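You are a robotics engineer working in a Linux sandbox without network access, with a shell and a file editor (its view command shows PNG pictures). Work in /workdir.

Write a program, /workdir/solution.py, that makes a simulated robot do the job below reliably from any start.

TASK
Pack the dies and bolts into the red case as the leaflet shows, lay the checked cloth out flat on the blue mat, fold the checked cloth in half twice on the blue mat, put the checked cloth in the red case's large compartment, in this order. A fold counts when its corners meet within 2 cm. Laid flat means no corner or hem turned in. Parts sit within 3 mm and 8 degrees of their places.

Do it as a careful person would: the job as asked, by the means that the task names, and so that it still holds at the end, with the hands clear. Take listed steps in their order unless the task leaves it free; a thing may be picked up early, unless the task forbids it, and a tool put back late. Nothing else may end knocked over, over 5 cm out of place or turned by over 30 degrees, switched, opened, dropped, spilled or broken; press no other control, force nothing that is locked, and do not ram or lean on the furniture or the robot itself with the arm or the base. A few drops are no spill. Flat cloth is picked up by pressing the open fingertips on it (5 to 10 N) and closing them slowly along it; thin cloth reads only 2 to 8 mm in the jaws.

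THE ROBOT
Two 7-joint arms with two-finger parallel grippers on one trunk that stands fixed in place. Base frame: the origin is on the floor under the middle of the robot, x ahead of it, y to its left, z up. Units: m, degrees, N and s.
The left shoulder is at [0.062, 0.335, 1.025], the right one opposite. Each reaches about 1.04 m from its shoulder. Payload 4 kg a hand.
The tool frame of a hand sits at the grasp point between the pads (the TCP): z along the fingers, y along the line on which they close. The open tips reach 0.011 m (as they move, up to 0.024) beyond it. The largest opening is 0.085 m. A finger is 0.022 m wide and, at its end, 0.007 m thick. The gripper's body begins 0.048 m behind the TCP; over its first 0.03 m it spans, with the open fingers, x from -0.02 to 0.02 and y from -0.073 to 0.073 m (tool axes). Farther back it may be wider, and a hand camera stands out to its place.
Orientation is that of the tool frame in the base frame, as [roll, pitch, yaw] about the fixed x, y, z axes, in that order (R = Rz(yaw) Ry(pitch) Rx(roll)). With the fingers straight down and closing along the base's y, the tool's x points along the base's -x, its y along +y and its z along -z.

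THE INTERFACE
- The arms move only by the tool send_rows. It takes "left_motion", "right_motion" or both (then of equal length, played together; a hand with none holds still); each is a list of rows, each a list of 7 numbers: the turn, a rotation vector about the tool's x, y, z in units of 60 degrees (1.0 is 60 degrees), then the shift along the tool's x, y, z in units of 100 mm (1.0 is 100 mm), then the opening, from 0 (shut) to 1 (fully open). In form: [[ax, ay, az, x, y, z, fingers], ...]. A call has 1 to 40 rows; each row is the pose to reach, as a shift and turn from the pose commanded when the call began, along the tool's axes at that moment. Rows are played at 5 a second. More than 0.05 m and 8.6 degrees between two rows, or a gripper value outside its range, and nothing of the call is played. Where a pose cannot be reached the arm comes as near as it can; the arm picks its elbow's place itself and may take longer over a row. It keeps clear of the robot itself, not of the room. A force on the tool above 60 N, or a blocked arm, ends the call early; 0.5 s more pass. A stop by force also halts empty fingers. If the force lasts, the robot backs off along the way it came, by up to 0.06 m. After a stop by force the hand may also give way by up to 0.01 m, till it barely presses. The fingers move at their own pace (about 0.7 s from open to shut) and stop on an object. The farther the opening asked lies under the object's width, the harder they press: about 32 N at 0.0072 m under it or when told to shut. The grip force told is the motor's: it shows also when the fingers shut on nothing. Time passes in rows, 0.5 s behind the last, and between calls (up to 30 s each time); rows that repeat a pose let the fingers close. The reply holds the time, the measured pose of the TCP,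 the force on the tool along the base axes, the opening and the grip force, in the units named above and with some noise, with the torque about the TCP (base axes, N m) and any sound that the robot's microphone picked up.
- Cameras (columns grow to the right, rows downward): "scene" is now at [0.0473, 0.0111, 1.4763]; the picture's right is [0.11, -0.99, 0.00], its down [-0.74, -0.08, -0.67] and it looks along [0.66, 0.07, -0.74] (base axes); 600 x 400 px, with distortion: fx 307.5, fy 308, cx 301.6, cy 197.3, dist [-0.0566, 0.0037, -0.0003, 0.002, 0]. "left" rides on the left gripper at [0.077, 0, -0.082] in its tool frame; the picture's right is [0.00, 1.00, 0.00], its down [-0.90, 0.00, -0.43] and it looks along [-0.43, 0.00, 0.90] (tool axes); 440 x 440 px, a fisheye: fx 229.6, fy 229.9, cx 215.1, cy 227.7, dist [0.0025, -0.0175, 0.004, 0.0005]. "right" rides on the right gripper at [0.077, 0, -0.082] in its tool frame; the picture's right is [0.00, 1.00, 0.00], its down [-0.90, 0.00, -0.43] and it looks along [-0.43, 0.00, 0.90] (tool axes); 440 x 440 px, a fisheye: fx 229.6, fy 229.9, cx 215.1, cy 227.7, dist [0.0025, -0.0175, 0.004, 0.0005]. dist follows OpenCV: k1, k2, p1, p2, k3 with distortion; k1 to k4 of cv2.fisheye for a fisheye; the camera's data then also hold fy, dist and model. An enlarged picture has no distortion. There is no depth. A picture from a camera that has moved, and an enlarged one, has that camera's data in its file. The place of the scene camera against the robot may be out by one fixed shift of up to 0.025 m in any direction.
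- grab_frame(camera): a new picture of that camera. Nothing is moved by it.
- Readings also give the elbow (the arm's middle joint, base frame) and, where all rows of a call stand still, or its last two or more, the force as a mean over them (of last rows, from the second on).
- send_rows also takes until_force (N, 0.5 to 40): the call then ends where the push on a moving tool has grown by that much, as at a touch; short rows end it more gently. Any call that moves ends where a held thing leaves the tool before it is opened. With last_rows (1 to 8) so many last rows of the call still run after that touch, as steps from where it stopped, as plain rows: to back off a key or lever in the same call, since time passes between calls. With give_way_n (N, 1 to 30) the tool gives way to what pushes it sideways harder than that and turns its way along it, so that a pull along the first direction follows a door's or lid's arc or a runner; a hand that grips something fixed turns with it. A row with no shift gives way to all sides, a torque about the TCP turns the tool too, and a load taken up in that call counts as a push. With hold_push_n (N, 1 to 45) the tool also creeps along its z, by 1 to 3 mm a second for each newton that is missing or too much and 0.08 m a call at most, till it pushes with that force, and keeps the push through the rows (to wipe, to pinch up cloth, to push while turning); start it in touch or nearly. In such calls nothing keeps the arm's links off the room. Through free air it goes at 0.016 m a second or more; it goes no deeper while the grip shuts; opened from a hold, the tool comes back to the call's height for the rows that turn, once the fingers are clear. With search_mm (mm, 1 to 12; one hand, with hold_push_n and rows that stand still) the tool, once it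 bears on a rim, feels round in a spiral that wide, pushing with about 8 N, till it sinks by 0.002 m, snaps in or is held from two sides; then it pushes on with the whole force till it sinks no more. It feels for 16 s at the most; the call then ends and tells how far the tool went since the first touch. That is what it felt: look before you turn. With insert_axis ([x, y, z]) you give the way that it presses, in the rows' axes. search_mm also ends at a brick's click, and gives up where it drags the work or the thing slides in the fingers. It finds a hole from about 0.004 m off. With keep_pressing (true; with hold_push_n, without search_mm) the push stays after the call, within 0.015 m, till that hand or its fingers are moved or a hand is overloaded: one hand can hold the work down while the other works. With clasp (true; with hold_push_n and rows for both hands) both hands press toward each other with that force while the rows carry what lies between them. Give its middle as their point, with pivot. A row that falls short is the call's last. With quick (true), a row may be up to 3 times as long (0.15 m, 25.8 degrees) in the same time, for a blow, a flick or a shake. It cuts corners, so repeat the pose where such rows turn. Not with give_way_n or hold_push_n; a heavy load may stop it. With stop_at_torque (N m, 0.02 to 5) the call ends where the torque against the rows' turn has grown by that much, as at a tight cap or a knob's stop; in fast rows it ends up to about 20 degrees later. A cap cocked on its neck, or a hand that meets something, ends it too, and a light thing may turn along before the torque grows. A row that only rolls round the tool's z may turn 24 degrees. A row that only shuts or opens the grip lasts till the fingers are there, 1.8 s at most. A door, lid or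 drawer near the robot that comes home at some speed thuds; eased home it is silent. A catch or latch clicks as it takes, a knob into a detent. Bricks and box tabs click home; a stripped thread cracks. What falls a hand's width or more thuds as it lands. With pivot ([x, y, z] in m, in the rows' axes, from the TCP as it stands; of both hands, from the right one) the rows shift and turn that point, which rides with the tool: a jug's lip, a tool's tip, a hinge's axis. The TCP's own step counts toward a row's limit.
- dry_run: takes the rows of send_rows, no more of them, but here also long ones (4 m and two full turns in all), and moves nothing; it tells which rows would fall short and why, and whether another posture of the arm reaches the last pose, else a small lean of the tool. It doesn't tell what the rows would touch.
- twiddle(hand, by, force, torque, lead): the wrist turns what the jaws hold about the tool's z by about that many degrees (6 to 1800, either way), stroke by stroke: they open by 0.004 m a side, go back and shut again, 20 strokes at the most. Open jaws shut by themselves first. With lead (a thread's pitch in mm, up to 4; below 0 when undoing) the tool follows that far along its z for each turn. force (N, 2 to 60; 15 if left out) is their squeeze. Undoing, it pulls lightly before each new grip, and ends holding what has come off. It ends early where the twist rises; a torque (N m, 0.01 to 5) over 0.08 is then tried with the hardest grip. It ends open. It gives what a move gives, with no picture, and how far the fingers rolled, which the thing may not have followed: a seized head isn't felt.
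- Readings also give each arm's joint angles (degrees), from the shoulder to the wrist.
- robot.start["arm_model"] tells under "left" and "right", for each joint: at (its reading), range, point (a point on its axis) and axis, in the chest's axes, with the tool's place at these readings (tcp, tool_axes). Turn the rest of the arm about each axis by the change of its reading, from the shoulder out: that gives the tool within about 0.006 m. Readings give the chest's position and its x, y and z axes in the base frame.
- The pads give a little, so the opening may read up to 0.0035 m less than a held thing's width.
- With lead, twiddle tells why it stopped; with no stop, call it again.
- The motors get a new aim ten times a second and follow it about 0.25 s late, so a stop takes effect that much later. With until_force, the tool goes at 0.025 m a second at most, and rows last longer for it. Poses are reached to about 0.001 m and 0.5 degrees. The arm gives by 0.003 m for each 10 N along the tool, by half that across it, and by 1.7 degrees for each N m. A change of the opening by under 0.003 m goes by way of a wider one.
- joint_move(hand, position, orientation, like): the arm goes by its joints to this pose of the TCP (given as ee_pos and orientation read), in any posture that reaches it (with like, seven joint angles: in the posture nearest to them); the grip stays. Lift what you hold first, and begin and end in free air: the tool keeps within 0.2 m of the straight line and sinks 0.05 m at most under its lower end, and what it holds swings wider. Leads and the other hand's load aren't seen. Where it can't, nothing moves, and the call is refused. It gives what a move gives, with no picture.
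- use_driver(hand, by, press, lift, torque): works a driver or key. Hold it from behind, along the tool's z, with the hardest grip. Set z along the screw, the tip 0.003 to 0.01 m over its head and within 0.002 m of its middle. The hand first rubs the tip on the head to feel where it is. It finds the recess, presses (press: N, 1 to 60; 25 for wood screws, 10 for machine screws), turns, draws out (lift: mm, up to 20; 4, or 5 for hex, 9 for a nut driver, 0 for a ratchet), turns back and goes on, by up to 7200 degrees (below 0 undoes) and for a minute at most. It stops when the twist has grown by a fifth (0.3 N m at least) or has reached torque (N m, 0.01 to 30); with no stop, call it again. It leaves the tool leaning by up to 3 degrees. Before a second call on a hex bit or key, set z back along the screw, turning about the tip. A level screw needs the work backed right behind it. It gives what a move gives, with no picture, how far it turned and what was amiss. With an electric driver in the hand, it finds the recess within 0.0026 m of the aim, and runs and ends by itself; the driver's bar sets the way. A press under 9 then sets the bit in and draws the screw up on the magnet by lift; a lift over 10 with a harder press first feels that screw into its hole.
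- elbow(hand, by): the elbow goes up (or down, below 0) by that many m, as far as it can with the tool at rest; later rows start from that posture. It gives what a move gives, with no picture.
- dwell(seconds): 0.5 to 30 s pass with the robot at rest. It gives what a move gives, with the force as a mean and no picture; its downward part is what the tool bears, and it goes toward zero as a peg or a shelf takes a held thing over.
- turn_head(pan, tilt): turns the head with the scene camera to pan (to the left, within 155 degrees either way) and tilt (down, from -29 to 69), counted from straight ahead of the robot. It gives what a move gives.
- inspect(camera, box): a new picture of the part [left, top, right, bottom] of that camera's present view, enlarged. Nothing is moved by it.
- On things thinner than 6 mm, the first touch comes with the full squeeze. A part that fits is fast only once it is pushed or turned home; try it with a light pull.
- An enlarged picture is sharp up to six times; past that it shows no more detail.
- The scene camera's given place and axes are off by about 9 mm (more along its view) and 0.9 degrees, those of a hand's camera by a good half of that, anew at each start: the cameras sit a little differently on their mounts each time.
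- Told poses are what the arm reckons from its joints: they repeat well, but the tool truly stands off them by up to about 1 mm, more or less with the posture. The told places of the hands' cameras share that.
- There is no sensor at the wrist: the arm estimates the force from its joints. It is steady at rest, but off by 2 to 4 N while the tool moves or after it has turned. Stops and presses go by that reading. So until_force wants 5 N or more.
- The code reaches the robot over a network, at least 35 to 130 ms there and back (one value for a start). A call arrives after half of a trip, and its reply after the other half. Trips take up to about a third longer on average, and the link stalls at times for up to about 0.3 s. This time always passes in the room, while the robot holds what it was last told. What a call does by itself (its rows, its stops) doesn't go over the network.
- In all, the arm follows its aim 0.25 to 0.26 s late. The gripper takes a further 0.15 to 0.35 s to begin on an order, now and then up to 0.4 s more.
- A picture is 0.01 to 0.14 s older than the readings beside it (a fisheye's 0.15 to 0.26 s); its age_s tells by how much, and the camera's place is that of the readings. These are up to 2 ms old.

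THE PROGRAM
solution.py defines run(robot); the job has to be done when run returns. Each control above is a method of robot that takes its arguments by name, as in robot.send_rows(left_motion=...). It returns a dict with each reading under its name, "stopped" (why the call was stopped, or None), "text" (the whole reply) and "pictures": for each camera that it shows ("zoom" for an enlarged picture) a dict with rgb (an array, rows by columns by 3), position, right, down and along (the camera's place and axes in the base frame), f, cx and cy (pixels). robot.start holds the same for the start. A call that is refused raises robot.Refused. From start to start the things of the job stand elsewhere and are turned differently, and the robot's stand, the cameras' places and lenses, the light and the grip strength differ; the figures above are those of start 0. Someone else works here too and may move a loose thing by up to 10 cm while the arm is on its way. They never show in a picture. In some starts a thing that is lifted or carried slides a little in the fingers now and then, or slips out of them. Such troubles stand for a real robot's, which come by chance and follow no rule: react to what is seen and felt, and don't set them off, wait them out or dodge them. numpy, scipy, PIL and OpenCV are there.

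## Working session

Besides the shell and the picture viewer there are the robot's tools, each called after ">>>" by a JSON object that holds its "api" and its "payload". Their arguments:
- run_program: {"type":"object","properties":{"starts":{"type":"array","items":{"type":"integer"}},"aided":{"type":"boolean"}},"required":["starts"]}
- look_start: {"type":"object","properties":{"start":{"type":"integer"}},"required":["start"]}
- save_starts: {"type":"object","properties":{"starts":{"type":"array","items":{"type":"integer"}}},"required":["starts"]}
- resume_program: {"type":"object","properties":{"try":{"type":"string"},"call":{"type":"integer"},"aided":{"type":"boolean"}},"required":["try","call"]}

Start 0 reads:
clock: 0.0
left_ee_pos: [0.5143, 0.3587, 1.0622]
left_orientation: [-179.9, 0.1, 179.9]
left_ft_force: [0.0, 0.0, 0.0]
left_wrist_torque: [0.0, 0.0, 0.0]
left_gripper_width: 0.0851
left_grasp_force: 0.1
left_joint angles: [19.3, 21.6, 34.9, 79.8, -12.4, 82.4, -164.7]
left_elbow: [0.212, 0.2838, 1.4149]
right_ee_pos: [0.4505, -0.0914, 1.0843]
right_orientation: [180.0, 0.0, 179.9]
right_ft_force: [0.0, 0.0, 0.0]
right_wrist_torque: [0.0, 0.0, 0.0]
right_gripper_width: 0.0851
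right_grasp_force: 0.1
right_joint angles: [16.1, 21.9, -23.5, 74.1, 8.5, 85.7, 141.2]
right_elbow: [0.2101, -0.2931, 1.4159]
chest position: [-0.0, -0.0001, 1.0247]
chest axes: [[1.0, -0.0004, 0.0], [0.0004, 1.0, 0.0], [0.0, 0.0, 1.0]]
head pan, tilt: [6.1, 48.1]
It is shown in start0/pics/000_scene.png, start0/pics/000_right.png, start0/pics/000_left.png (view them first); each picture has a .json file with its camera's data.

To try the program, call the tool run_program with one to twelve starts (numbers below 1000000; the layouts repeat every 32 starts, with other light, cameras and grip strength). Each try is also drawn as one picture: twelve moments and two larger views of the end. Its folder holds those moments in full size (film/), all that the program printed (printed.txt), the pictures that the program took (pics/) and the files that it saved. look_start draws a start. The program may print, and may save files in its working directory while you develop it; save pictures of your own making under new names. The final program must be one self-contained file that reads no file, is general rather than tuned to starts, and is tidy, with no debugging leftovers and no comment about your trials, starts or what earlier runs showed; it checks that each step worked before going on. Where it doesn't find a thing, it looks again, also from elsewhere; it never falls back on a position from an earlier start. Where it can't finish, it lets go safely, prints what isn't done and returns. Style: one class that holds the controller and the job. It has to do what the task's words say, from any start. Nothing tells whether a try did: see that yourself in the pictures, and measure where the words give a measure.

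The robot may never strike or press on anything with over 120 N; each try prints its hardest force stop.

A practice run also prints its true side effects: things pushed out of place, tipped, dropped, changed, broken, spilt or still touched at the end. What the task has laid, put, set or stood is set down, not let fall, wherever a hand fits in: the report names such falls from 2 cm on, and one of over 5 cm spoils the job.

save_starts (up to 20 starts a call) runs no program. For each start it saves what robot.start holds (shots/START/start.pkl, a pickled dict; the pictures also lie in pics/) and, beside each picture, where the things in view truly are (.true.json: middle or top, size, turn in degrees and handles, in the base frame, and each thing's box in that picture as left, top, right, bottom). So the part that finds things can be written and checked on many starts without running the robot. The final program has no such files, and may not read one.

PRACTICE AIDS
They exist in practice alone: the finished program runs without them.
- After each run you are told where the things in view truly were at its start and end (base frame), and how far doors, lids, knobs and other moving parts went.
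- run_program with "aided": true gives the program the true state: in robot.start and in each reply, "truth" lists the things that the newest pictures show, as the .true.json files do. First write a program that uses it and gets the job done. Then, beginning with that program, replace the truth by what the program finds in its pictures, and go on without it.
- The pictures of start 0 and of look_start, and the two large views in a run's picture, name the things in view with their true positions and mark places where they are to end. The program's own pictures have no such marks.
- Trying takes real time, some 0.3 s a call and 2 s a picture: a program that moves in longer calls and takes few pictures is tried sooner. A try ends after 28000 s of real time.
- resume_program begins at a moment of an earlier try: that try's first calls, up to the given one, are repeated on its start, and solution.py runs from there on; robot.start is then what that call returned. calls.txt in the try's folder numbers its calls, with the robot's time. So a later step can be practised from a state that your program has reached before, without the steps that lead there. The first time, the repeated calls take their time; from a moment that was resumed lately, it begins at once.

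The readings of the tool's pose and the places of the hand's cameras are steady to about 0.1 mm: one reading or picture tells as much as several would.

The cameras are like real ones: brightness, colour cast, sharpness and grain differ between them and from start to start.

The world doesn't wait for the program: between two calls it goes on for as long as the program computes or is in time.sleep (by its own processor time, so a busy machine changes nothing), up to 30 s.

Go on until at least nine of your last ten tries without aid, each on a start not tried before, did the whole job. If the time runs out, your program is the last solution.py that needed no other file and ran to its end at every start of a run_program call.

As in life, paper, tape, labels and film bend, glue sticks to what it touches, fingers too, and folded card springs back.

```bash
cd /workdir; ls -laR . | head -60; cat start0/pics/*.json; nproc; free -g; python3 -c "import cv2,scipy,numpy;print(cv2.__version__,scipy.__version__,numpy.__version__)"
```

```text
.:
total 16
drwxr-xr-x  4 agent agent 4096 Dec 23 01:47 .
drwxr-xr-x 22 root  root  4096 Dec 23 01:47 ..
drwxr-xr-x  2 agent agent 4096 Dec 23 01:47 pics
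drwxr-xr-x  3 agent agent 4096 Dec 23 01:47 start0

./pics:
total 8
drwxr-xr-x 2 agent agent 4096 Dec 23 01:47 .
drwxr-xr-x 4 agent agent 4096 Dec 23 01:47 ..

./start0:
total 12
drwxr-xr-x 3 agent agent 4096 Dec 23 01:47 .
drwxr-xr-x 4 agent agent 4096 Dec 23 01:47 ..
drwxr-xr-x 2 agent agent 4096 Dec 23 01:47 pics

./start0/pics:
total 852
drwxr-xr-x 2 agent agent   4096 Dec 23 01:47 .
drwxr-xr-x 3 agent agent   4096 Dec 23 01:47 ..
-rw-r--r-- 1 agent agent    271 Jan  1  1970 000_left.json
-rw-r--r-- 1 agent agent 230417 Jan  1  1970 000_left.png
-rw-r--r-- 1 agent agent    272 Jan  1  1970 000_right.json
-rw-r--r-- 1 agent agent 276887 Jan  1  1970 000_right.png
-rw-r--r-- 1 agent agent    276 Jan  1  1970 000_scene.json
-rw-r--r-- 1 agent agent 339727 Jan  1  1970 000_scene.png
{"position": [0.4392, 0.3585, 1.1433], "right": [0.0016, 1.0, -0.0038], "down": [0.9025, 0.0001, 0.4307], "along": [0.4307, -0.0041, -0.9025], "f": 229.6, "cx": 215.1, "cy": 227.7, "fy": 229.9, "dist": [0.0025, -0.0175, 0.004, 0.0005], "model": "fisheye", "age_s": 0.205}{"position": [0.3738, -0.0928, 1.1664], "right": [0.002, 1.0, -0.0011], "down": [0.9032, -0.0014, 0.4292], "along": [0.4292, -0.0019, -0.9032], "f": 229.6, "cx": 215.1, "cy": 227.7, "fy": 229.9, "dist": [0.0025, -0.0175, 0.004, 0.0005], "model": "fisheye", "age_s": 0.194}{"position": [0.0473, 0.0111, 1.4763], "right": [0.1065, -0.9943, 0.0], "down": [-0.7404, -0.0793, -0.6674], "along": [0.6636, 0.0711, -0.7447], "f": 307.5, "cx": 301.6, "cy": 197.3, "fy": 308.0, "dist": [-0.0566, 0.0037, -0.0003, 0.002, 0], "model": "radial", "age_s": 0.082}2
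               total        used        free      shared  buff/cache   available
Mem:               3           0           3           0           0           3
Swap:              0           0           0
4.12.0 1.16.1 2.3.5
```

View /workdir/start0/pics/000_scene.png

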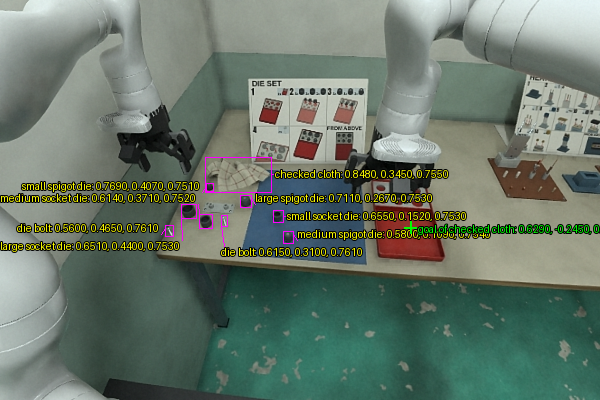

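View /workdir/start0/pics/000_right.png

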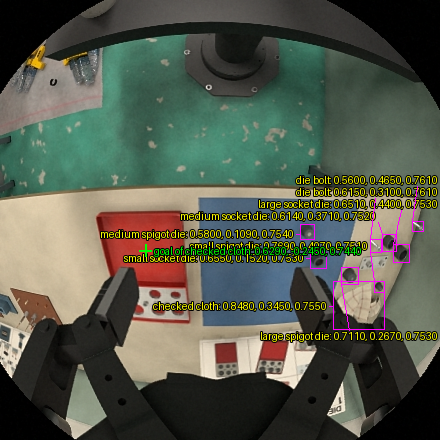

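View /workdir/start0/pics/000_left.png

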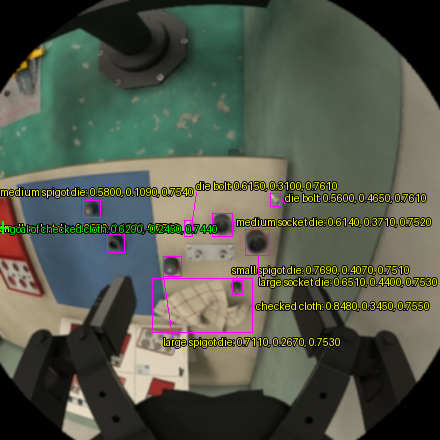

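>>> {"api": "save_starts", "payload": {"starts": [0,1,2,3,4,5,6,7,8,9,10,11,12,13,14,15]}}

```text
shots/0: start.pkl, pics/000_scene.true.json, pics/000_right.true.json, pics/000_left.true.json
shots/1: start.pkl, pics/000_scene.true.json, pics/000_right.true.json, pics/000_left.true.json
shots/2: start.pkl, pics/000_scene.true.json, pics/000_right.true.json, pics/000_left.true.json
shots/3: start.pkl, pics/000_scene.true.json, pics/000_right.true.json, pics/000_left.true.json
shots/4: start.pkl, pics/000_scene.true.json, pics/000_right.true.json, pics/000_left.true.json
shots/5: start.pkl, pics/000_scene.true.json, pics/000_right.true.json, pics/000_left.true.json
shots/6: start.pkl, pics/000_scene.true.json, pics/000_right.true.json, pics/000_left.true.json
shots/7: start.pkl, pics/000_scene.true.json, pics/000_right.true.json, pics/000_left.true.json
shots/8: start.pkl, pics/000_scene.true.json, pics/000_right.true.json, pics/000_left.true.json
shots/9: start.pkl, pics/000_scene.true.json, pics/000_right.true.json, pics/000_left.true.json
shots/10: start.pkl, pics/000_scene.true.json, pics/000_right.true.json, pics/000_left.true.json
shots/11: start.pkl, pics/000_scene.true.json, pics/000_right.true.json, pics/000_left.true.json
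shots/12: start.pkl, pics/000_scene.true.json, pics/000_right.true.json, pics/000_left.true.json
shots/13: start.pkl, pics/000_scene.true.json, pics/000_right.true.json, pics/000_left.true.json
shots/14: start.pkl, pics/000_scene.true.json, pics/000_right.true.json, pics/000_left.true.json
shots/15: start.pkl, pics/000_scene.true.json, pics/000_right.true.json, pics/000_left.true.json
```

```bash
cd /workdir; ls -R shots/0; cat shots/0/pics/*scene.true.json; python3 -c "
import pickle
d=pickle.load(open('shots/0/start.pkl','rb'))
for k,v in d.items():
    if k!='pictures': print(k,':',v)
for k,v in d['pictures'].items(): print(k,{a:b for a,b in v.items() if a!='rgb'})
"
```

```text
shots/0:
pics
start.pkl

shots/0/pics:
000_left.json
000_left.png
000_left.true.json
000_right.json
000_right.png
000_right.true.json
000_scene.json
000_scene.png
000_scene.true.json
{"time_s": 0.0, "things": [{"name": "small socket die", "centre": [0.655, 0.152, 0.753], "size": [0.03, 0.03, 0.022], "yaw": -171.0, "tilt": 0, "foot_top_z": [0.742, 0.764], "box": [273, 210, 283, 222]}, {"name": "small spigot die", "centre": [0.769, 0.407, 0.751], "size": [0.024, 0.024, 0.022], "yaw": -178.0, "tilt": 0, "foot_top_z": [0.74, 0.762], "box": [206, 183, 213, 191]}, {"name": "medium socket die", "centre": [0.614, 0.371, 0.752], "size": [0.035, 0.035, 0.024], "yaw": 76.0, "tilt": 0, "foot_top_z": [0.74, 0.764], "box": [199, 214, 212, 228]}, {"name": "medium spigot die", "centre": [0.58, 0.109, 0.754], "size": [0.029, 0.029, 0.024], "yaw": -173.0, "tilt": 0, "foot_top_z": [0.742, 0.766], "box": [283, 231, 293, 243]}, {"name": "large socket die", "centre": [0.651, 0.44, 0.753], "size": [0.042, 0.042, 0.027], "yaw": 52.0, "tilt": 0, "foot_top_z": [0.74, 0.767], "box": [181, 204, 196, 218]}, {"name": "large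 spigot die", "centre": [0.711, 0.267, 0.753], "size": [0.036, 0.036, 0.027], "yaw": -32.0, "tilt": 0, "foot_top_z": [0.74, 0.767], "box": [240, 195, 251, 207]}, {"name": "die bolt", "centre": [0.615, 0.31, 0.761], "size": [0.013, 0.013, 0.043], "yaw": -170.0, "tilt": 0, "foot_top_z": [0.74, 0.783], "box": [221, 215, 227, 226]}, {"name": "die bolt", "centre": [0.56, 0.465, 0.761], "size": [0.013, 0.013, 0.043], "yaw": -113.0, "tilt": 0, "foot_top_z": [0.74, 0.783], "box": [165, 225, 173, 236]}, {"name": "checked cloth", "centre": [0.848, 0.345, 0.755], "corners": [[0.854, 0.205, 0.745], [0.894, 0.272, 0.748], [0.844, 0.443, 0.744], [0.753, 0.369, 0.742]], "top_z": 0.795, "own_corners": [[0.811, 0.43, 0.741], [0.884, 0.404, 0.746], [0.824, 0.227, 0.743], [0.753, 0.369, 0.742]], "lies_open": 0.31, "box": [205, 157, 271, 192]}, {"name": "blue mat", "top": [0.697, 0.06, 0.742], "size": [0.356, 0.366], "yaw": -90.0}, {"name": "red case's large compartment", "top": [0.629, -0.245, 0.744], "size": [0.176, 0.174], "yaw": -90.0}]}stopped : None
text : clock: 0.0
left_ee_pos: [0.5143, 0.3587, 1.0622]
left_orientation: [-179.9, 0.1, 179.9]
left_ft_force: [0.0, 0.0, 0.0]
left_wrist_torque: [0.0, 0.0, 0.0]
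left_gripper_width: 0.0851
left_grasp_force: 0.1
left_joint angles: [19.3, 21.6, 34.9, 79.8, -12.4, 82.4, -164.7]
left_elbow: [0.212, 0.2838, 1.4149]
right_ee_pos: [0.4505, -0.0914, 1.0843]
right_orientation: [180.0, 0.0, 179.9]
right_ft_force: [0.0, 0.0, 0.0]
right_wrist_torque: [0.0, 0.0, 0.0]
right_gripper_width: 0.0851
right_grasp_force: 0.1
right_joint angles: [16.1, 21.9, -23.5, 74.1, 8.5, 85.7, 141.2]
right_elbow: [0.2101, -0.2931, 1.4159]
chest position: [-0.0, -0.0001, 1.0247]
chest axes: [[1.0, -0.0004, 0.0], [0.0004, 1.0, 0.0], [0.0, 0.0, 1.0]]
head pan, tilt: [6.1, 48.1]
clock : 0.0
left_ee_pos : [0.5143, 0.3587, 1.0622]
left_orientation : [-179.9, 0.1, 179.9]
left_ft_force : [0.0, 0.0, 0.0]
left_wrist_torque : [0.0, 0.0, 0.0]
left_gripper_width : 0.0851
left_grasp_force : 0.1
left_joint angles : [19.3, 21.6, 34.9, 79.8, -12.4, 82.4, -164.7]
left_elbow : [0.212, 0.2838, 1.4149]
right_ee_pos : [0.4505, -0.0914, 1.0843]
right_orientation : [180.0, 0.0, 179.9]
right_ft_force : [0.0, 0.0, 0.0]
right_wrist_torque : [0.0, 0.0, 0.0]
right_gripper_width : 0.0851
right_grasp_force : 0.1
right_joint angles : [16.1, 21.9, -23.5, 74.1, 8.5, 85.7, 141.2]
right_elbow : [0.2101, -0.2931, 1.4159]
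chest position : [-0.0, -0.0001, 1.0247]
chest axes : [[1.0, -0.0004, 0.0], [0.0004, 1.0, 0.0], [0.0, 0.0, 1.0]]
head pan, tilt : [6.1, 48.1]
arm_model : {'left': {'at': [19.3, 21.63, 34.85, 79.76, -12.4, 82.36, -164.66], 'range': [[-175.0, 175.0], [-126.0, 126.0], [-175.0, 175.0], [2.0, 145.0], [-175.0, 175.0], [-117.0, 117.0], [-175.0, 175.0]], 'point': [[0.06, 0.33, -0.1284], [0.0618, 0.3351, 0.0], [0.1371, 0.3155, 0.1956], [0.2117, 0.2838, 0.3898], [0.4125, 0.3321, 0.3609], [0.5138, 0.3596, 0.3468], [0.5141, 0.359, 0.1794]], 'axis': [[0.0, 0.0, -1.0], [0.3306, 0.9438, 0.0], [0.3479, -0.1218, 0.9296], [-0.2301, 0.9501, 0.2106], [0.9562, 0.2609, -0.1324], [-0.2635, 0.9647, -0.0023], [0.0012, -0.0021, -1.0]], 'slides': [False, False, False, False, False, False, False], 'tcp': [0.5143, 0.3587, 0.0373], 'tool_axes': [[-1.0, 0.001, -0.0012], [0.001, 1.0, -0.0021], [0.0012, -0.0021, -1.0]]}, 'right': {'at': [16.1, 21.9, -23.52, 74.1, 8.54, 85.72, 141.17], 'range': [[-175.0, 175.0], [-126.0, 126.0], [-175.0, 175.0], [2.0, 145.0], [-175.0, 175.0], [-117.0, 117.0], [-175.0, 175.0]], 'point': [[0.06, -0.33, -0.1284], [0.0615, -0.3352, 0.0], [0.1387, -0.3195, 0.1952], [0.2102, -0.2928, 0.3913], [0.3684, -0.1578, 0.3767], [0.4507, -0.0915, 0.3688], [0.4505, -0.0913, 0.2013]], 'axis': [[0.0, 0.0, 1.0], [-0.2774, 0.9608, 0.0], [-0.3584, -0.1035, -0.9278], [-0.6101, 0.7782, 0.1489], [-0.7778, -0.6241, 0.0747], [-0.6258, 0.78, 0.0008], [0.0005, -0.0006, 1.0]], 'slides': [False, False, False, False, False, False, False], 'tcp': [0.4504, -0.0912, 0.0593], 'tool_axes': [[-1.0, 0.0015, 0.0005], [0.0015, 1.0, 0.0006], [-0.0005, 0.0006, -1.0]]}}
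scene {'position': array([0.0473, 0.0111, 1.4763]), 'right': array([ 0.1065, -0.9943,  0.    ]), 'down': array([-0.7404, -0.0793, -0.6674]), 'along': array([ 0.6636,  0.0711, -0.7447]), 'f': 307.5, 'cx': 301.6, 'cy': 197.3, 'fy': 308.0, 'dist': array([-0.0566,  0.0037, -0.0003,  0.002 ,  0.    ]), 'model': 'radial', 'age_s': 0.082}
right {'position': array([ 0.3738, -0.0928,  1.1664]), 'right': array([ 0.002 ,  1.    , -0.0011]), 'down': array([ 0.9032, -0.0014,  0.4292]), 'along': array([ 0.4292, -0.0019, -0.9032]), 'f': 229.6, 'cx': 215.1, 'cy': 227.7, 'fy': 229.9, 'dist': array([ 0.0025, -0.0175,  0.004 ,  0.0005]), 'model': 'fisheye', 'age_s': 0.194}
left {'position': array([0.4392, 0.3585, 1.1433]), 'right': array([ 0.0016,  1.    , -0.0038]), 'down': array([9.025e-01, 1.000e-04, 4.307e-01]), 'along': array([ 0.4307, -0.0041, -0.9025]), 'f': 229.6, 'cx': 215.1, 'cy': 227.7, 'fy': 229.9, 'dist': array([ 0.0025, -0.0175,  0.004 ,  0.0005]), 'model': 'fisheye', 'age_s': 0.205}
```

>>> {"api": "save_starts", "payload": {"starts": [16,17,18,19,20,21,22,23,24,25,26,27,28,29,30,31]}}

```text
shots/16: start.pkl, pics/000_scene.true.json, pics/000_right.true.json, pics/000_left.true.json
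shots/17: start.pkl, pics/000_scene.true.json, pics/000_right.true.json, pics/000_left.true.json
shots/18: start.pkl, pics/000_scene.true.json, pics/000_right.true.json, pics/000_left.true.json
shots/19: start.pkl, pics/000_scene.true.json, pics/000_right.true.json, pics/000_left.true.json
shots/20: start.pkl, pics/000_scene.true.json, pics/000_right.true.json, pics/000_left.true.json
shots/21: start.pkl, pics/000_scene.true.json, pics/000_right.true.json, pics/000_left.true.json
shots/22: start.pkl, pics/000_scene.true.json, pics/000_right.true.json, pics/000_left.true.json
shots/23: start.pkl, pics/000_scene.true.json, pics/000_right.true.json, pics/000_left.true.json
shots/24: start.pkl, pics/000_scene.true.json, pics/000_right.true.json, pics/000_left.true.json
shots/25: start.pkl, pics/000_scene.true.json, pics/000_right.true.json, pics/000_left.true.json
shots/26: start.pkl, pics/000_scene.true.json, pics/000_right.true.json, pics/000_left.true.json
shots/27: start.pkl, pics/000_scene.true.json, pics/000_right.true.json, pics/000_left.true.json
shots/28: start.pkl, pics/000_scene.true.json, pics/000_right.true.json, pics/000_left.true.json
shots/29: start.pkl, pics/000_scene.true.json, pics/000_right.true.json, pics/000_left.true.json
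shots/30: start.pkl, pics/000_scene.true.json, pics/000_right.true.json, pics/000_left.true.json
shots/31: start.pkl, pics/000_scene.true.json, pics/000_right.true.json, pics/000_left.true.json
```

```bash
cd /workdir; mkdir -p tools view; cat > tools/mont.py <<'E'
import sys,cv2,numpy as np
def mont(ims,cols,out,scale=1,labels=None):
    ims=[cv2.resize(i,None,fx=scale,fy=scale,interpolation=cv2.INTER_CUBIC if scale>1 else cv2.INTER_AREA) if scale!=1 else i.copy() for i in ims]
    h=max(i.shape[0] for i in ims);w=max(i.shape[1] for i in ims)
    rows=(len(ims)+cols-1)//cols
    M=np.zeros((rows*h,cols*w,3),np.uint8)
    for k,i in enumerate(ims):
        if i.ndim==2: i=cv2.cvtColor(i,cv2.COLOR_GRAY2BGR)
        if labels: cv2.putText(i,str(labels[k]),(3,14),0,0.45,(0,255,255),1)
        M[k//cols*h:k//cols*h+i.shape[0],k%cols*w:k%cols*w+i.shape[1]]=i
    cv2.imwrite(out,M)
if __name__=='__main__':
    out,cols,scale=sys.argv[1],int(sys.argv[2]),float(sys.argv[3])
    fs=sys.argv[4:]
    mont([cv2.imread(f) for f in fs],cols,out,scale,[f.replace('/pics','')[-28:] for f in fs])
E
python3 tools/mont.py view/a.png 3 1 shots/{0,1,2,3,4,5,6,7,8,9,10,11}/pics/000_scene.png
```

```text
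(no output)
```

View /workdir/view/a.png

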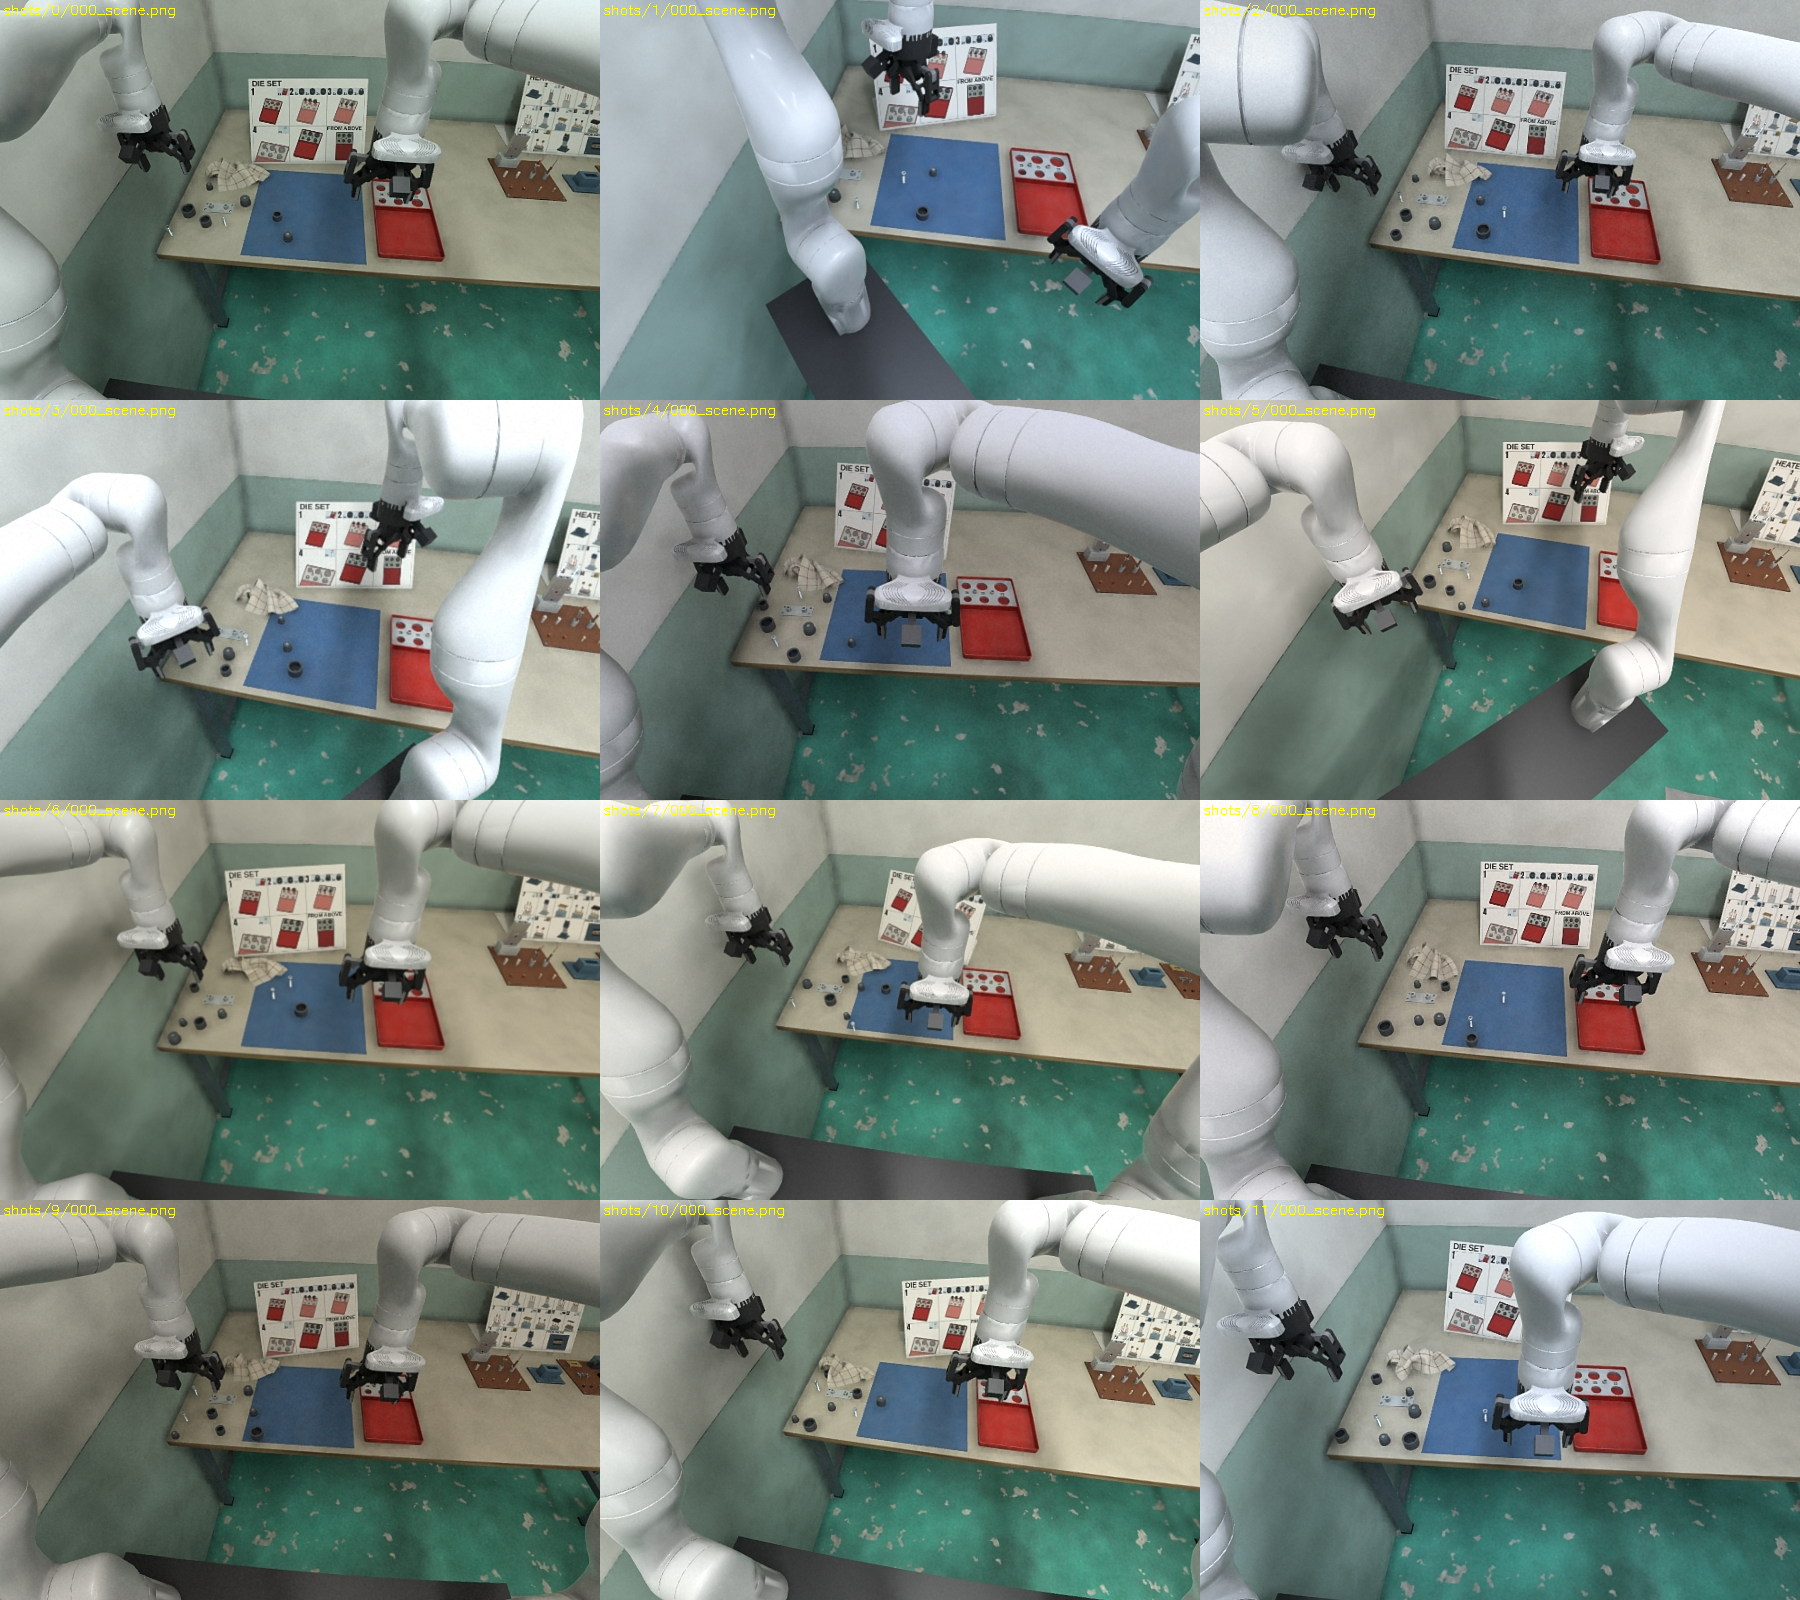

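```bash
cd /workdir; cat > tools/tab.py <<'E'
import json,pickle,glob,numpy as np
for s in range(32):
    T={}
    for c in ['scene','left','right']:
        for t in json.load(open(f'shots/{s}/pics/000_{c}.true.json'))['things']:
            T[(t['name'],tuple(t.get('centre',t.get('top'))))]=t
    d=pickle.load(open(f'shots/{s}/start.pkl','rb'))
    g=lambda n:[t for k,t in T.items() if k[0]==n]
    m=g('blue mat');c=g("red case's large compartment");cl=g('checked cloth')
    print(s,len(T),'mat',[(x['top'],x['size'],x['yaw']) for x in m],'case',[(x['top'],x['size'],x['yaw']) for x in c],'cloth',[(x['centre'],x['lies_open'],x['top_z']) for x in cl],d['head pan, tilt'],d['chest position'][2])
E
python3 tools/tab.py; python3 tools/mont.py view/a.png 4 0.75 shots/{12..31}/pics/000_scene.png
```

```text
0 11 mat [([0.697, 0.06, 0.742], [0.356, 0.366], -90.0)] case [([0.629, -0.245, 0.744], [0.176, 0.174], -90.0)] cloth [([0.848, 0.345, 0.755], 0.31, 0.795)] [6.1, 48.1] 1.0247
1 11 mat [([0.486, 0.5, 0.742], [0.356, 0.366], -45.0)] case [([0.653, 0.236, 0.744], [0.176, 0.174], -45.0)] cloth [([0.35, 0.816, 0.755], 0.28, 0.788)] [52.5, 51.8] 1.0249
2 12 mat [([0.697, 0.06, 0.742], [0.356, 0.366], -90.0)] case [([0.629, -0.245, 0.744], [0.176, 0.174], -90.0)] cloth [([0.824, 0.31, 0.757], 0.26, 0.79)] [8.9, 49.0] 1.0248
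3 12 mat [([0.535, -0.45, 0.742], [0.356, 0.366], -135.0)] case [([0.272, -0.618, 0.744], [0.176, 0.174], -135.0)] cloth [([0.81, -0.406, 0.758], 0.3, 0.792)] [-32.9, 42.5] 1.0248
4 11 mat [([0.697, 0.06, 0.742], [0.356, 0.366], -90.0)] case [([0.629, -0.245, 0.744], [0.176, 0.174], -90.0)] cloth [([0.851, 0.351, 0.758], 0.27, 0.8)] [3.5, 47.6] 1.0248
5 13 mat [([0.5, -0.486, 0.742], [0.356, 0.366], -135.0)] case [([0.236, -0.653, 0.744], [0.176, 0.174], -135.0)] cloth [([0.815, -0.399, 0.759], 0.28, 0.809)] [-32.1, 53.4] 1.0249
6 12 mat [([0.697, 0.06, 0.742], [0.356, 0.366], -90.0)] case [([0.629, -0.245, 0.744], [0.176, 0.174], -90.0)] cloth [([0.833, 0.269, 0.756], 0.27, 0.799)] [4.4, 47.4] 1.0246
7 11 mat [([0.697, 0.06, 0.742], [0.356, 0.366], -90.0)] case [([0.629, -0.245, 0.744], [0.176, 0.174], -90.0)] cloth [([0.849, 0.273, 0.757], 0.29, 0.801)] [7.3, 49.2] 1.0249
8 12 mat [([0.697, 0.06, 0.742], [0.356, 0.366], -90.0)] case [([0.629, -0.245, 0.744], [0.176, 0.174], -90.0)] cloth [([0.852, 0.363, 0.758], 0.31, 0.803)] [6.4, 47.4] 1.0248
9 12 mat [([0.697, 0.06, 0.742], [0.356, 0.366], -90.0)] case [([0.629, -0.245, 0.744], [0.176, 0.174], -90.0)] cloth [([0.863, 0.301, 0.756], 0.3, 0.786)] [4.4, 48.0] 1.0249
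10 11 mat [([0.697, 0.06, 0.742], [0.356, 0.366], -90.0)] case [([0.629, -0.245, 0.744], [0.176, 0.174], -90.0)] cloth [([0.805, 0.379, 0.755], 0.3, 0.8)] [9.2, 48.1] 1.0247
11 11 mat [([0.697, 0.06, 0.742], [0.356, 0.366], -90.0)] case [([0.629, -0.245, 0.744], [0.176, 0.174], -90.0)] cloth [([0.849, 0.332, 0.757], 0.25, 0.794)] [3.1, 48.0] 1.0247
12 12 mat [([0.697, 0.06, 0.742], [0.356, 0.366], -90.0)] case [([0.629, -0.245, 0.744], [0.176, 0.174], -90.0)] cloth [([0.828, 0.332, 0.757], 0.25, 0.789)] [7.2, 49.0] 1.0246
13 12 mat [([0.697, 0.06, 0.742], [0.356, 0.366], -90.0)] case [([0.629, -0.245, 0.744], [0.176, 0.174], -90.0)] cloth [([0.851, 0.309, 0.756], 0.26, 0.793)] [10.0, 48.8] 1.0247
14 12 mat [([0.697, 0.06, 0.742], [0.356, 0.366], -90.0)] case [([0.629, -0.245, 0.744], [0.176, 0.174], -90.0)] cloth [([0.835, 0.364, 0.755], 0.22, 0.788)] [8.0, 48.9] 1.0249
15 12 mat [([0.697, 0.06, 0.742], [0.356, 0.366], -90.0)] case [([0.629, -0.245, 0.744], [0.176, 0.174], -90.0)] cloth [([0.842, 0.369, 0.756], 0.25, 0.789)] [9.0, 48.9] 1.0248
16 12 mat [([0.697, 0.06, 0.742], [0.356, 0.366], -90.0)] case [([0.629, -0.245, 0.744], [0.176, 0.174], -90.0)] cloth [([0.828, 0.323, 0.758], 0.3, 0.795)] [6.0, 48.4] 1.0249
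17 11 mat [([0.697, 0.06, 0.742], [0.356, 0.366], -90.0)] case [([0.629, -0.245, 0.744], [0.176, 0.174], -90.0)] cloth [([0.855, 0.277, 0.759], 0.25, 0.793)] [6.6, 48.6] 1.0248
18 12 mat [([0.697, 0.06, 0.742], [0.356, 0.366], -90.0)] case [([0.629, -0.245, 0.744], [0.176, 0.174], -90.0)] cloth [([0.839, 0.365, 0.757], 0.22, 0.791)] [2.7, 47.6] 1.0249
19 12 mat [([0.697, 0.06, 0.742], [0.356, 0.366], -90.0)] case [([0.629, -0.245, 0.744], [0.176, 0.174], -90.0)] cloth [([0.824, 0.358, 0.757], 0.26, 0.797)] [7.8, 48.0] 1.0248
20 11 mat [([0.697, 0.06, 0.742], [0.356, 0.366], -90.0)] case [([0.629, -0.245, 0.744], [0.176, 0.174], -90.0)] cloth [([0.84, 0.383, 0.757], 0.29, 0.802)] [1.6, 48.3] 1.0248
21 12 mat [([0.697, 0.06, 0.742], [0.356, 0.366], -90.0)] case [([0.629, -0.245, 0.744], [0.176, 0.174], -90.0)] cloth [([0.799, 0.32, 0.755], 0.27, 0.785)] [1.9, 48.0] 1.0247
22 12 mat [([0.697, 0.06, 0.742], [0.356, 0.366], -90.0)] case [([0.629, -0.245, 0.744], [0.176, 0.174], -90.0)] cloth [([0.834, 0.363, 0.757], 0.33, 0.802)] [8.6, 47.8] 1.0247
23 11 mat [([0.697, 0.06, 0.742], [0.356, 0.366], -90.0)] case [([0.629, -0.245, 0.744], [0.176, 0.174], -90.0)] cloth [([0.824, 0.295, 0.756], 0.28, 0.797)] [11.4, 49.8] 1.0248
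24 11 mat [([0.697, 0.16, 0.742], [0.356, 0.366], -90.0)] case [([0.629, -0.145, 0.744], [0.176, 0.174], -90.0)] cloth [([0.853, 0.429, 0.757], 0.31, 0.798)] [11.3, 47.9] 1.0251
25 12 mat [([0.697, 0.06, 0.742], [0.356, 0.366], -90.0)] case [([0.629, -0.245, 0.744], [0.176, 0.174], -90.0)] cloth [([0.836, 0.289, 0.757], 0.22, 0.794)] [8.6, 49.3] 1.0249
26 11 mat [([0.697, 0.06, 0.742], [0.356, 0.366], -90.0)] case [([0.629, -0.245, 0.744], [0.176, 0.174], -90.0)] cloth [([0.846, 0.356, 0.757], 0.27, 0.804)] [1.8, 48.4] 1.0248
27 11 mat [([0.697, 0.06, 0.742], [0.356, 0.366], -90.0)] case [([0.629, -0.245, 0.744], [0.176, 0.174], -90.0)] cloth [([0.851, 0.33, 0.757], 0.22, 0.788)] [7.3, 48.5] 1.0248
28 12 mat [([0.697, 0.06, 0.742], [0.356, 0.366], -90.0)] case [([0.629, -0.245, 0.744], [0.176, 0.174], -90.0)] cloth [([0.847, 0.323, 0.754], 0.26, 0.79)] [4.8, 48.3] 1.025
29 12 mat [([0.697, 0.06, 0.742], [0.356, 0.366], -90.0)] case [([0.629, -0.245, 0.744], [0.176, 0.174], -90.0)] cloth [([0.792, 0.352, 0.758], 0.27, 0.808)] [5.5, 47.8] 1.0248
30 12 mat [([0.697, 0.06, 0.742], [0.356, 0.366], -90.0)] case [([0.629, -0.245, 0.744], [0.176, 0.174], -90.0)] cloth [([0.839, 0.272, 0.758], 0.32, 0.794)] [4.4, 48.2] 1.0248
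31 11 mat [([0.697, 0.06, 0.742], [0.356, 0.366], -90.0)] case [([0.629, -0.245, 0.744], [0.176, 0.174], -90.0)] cloth [([0.821, 0.282, 0.756], 0.26, 0.787)] [8.2, 48.0] 1.0248
```

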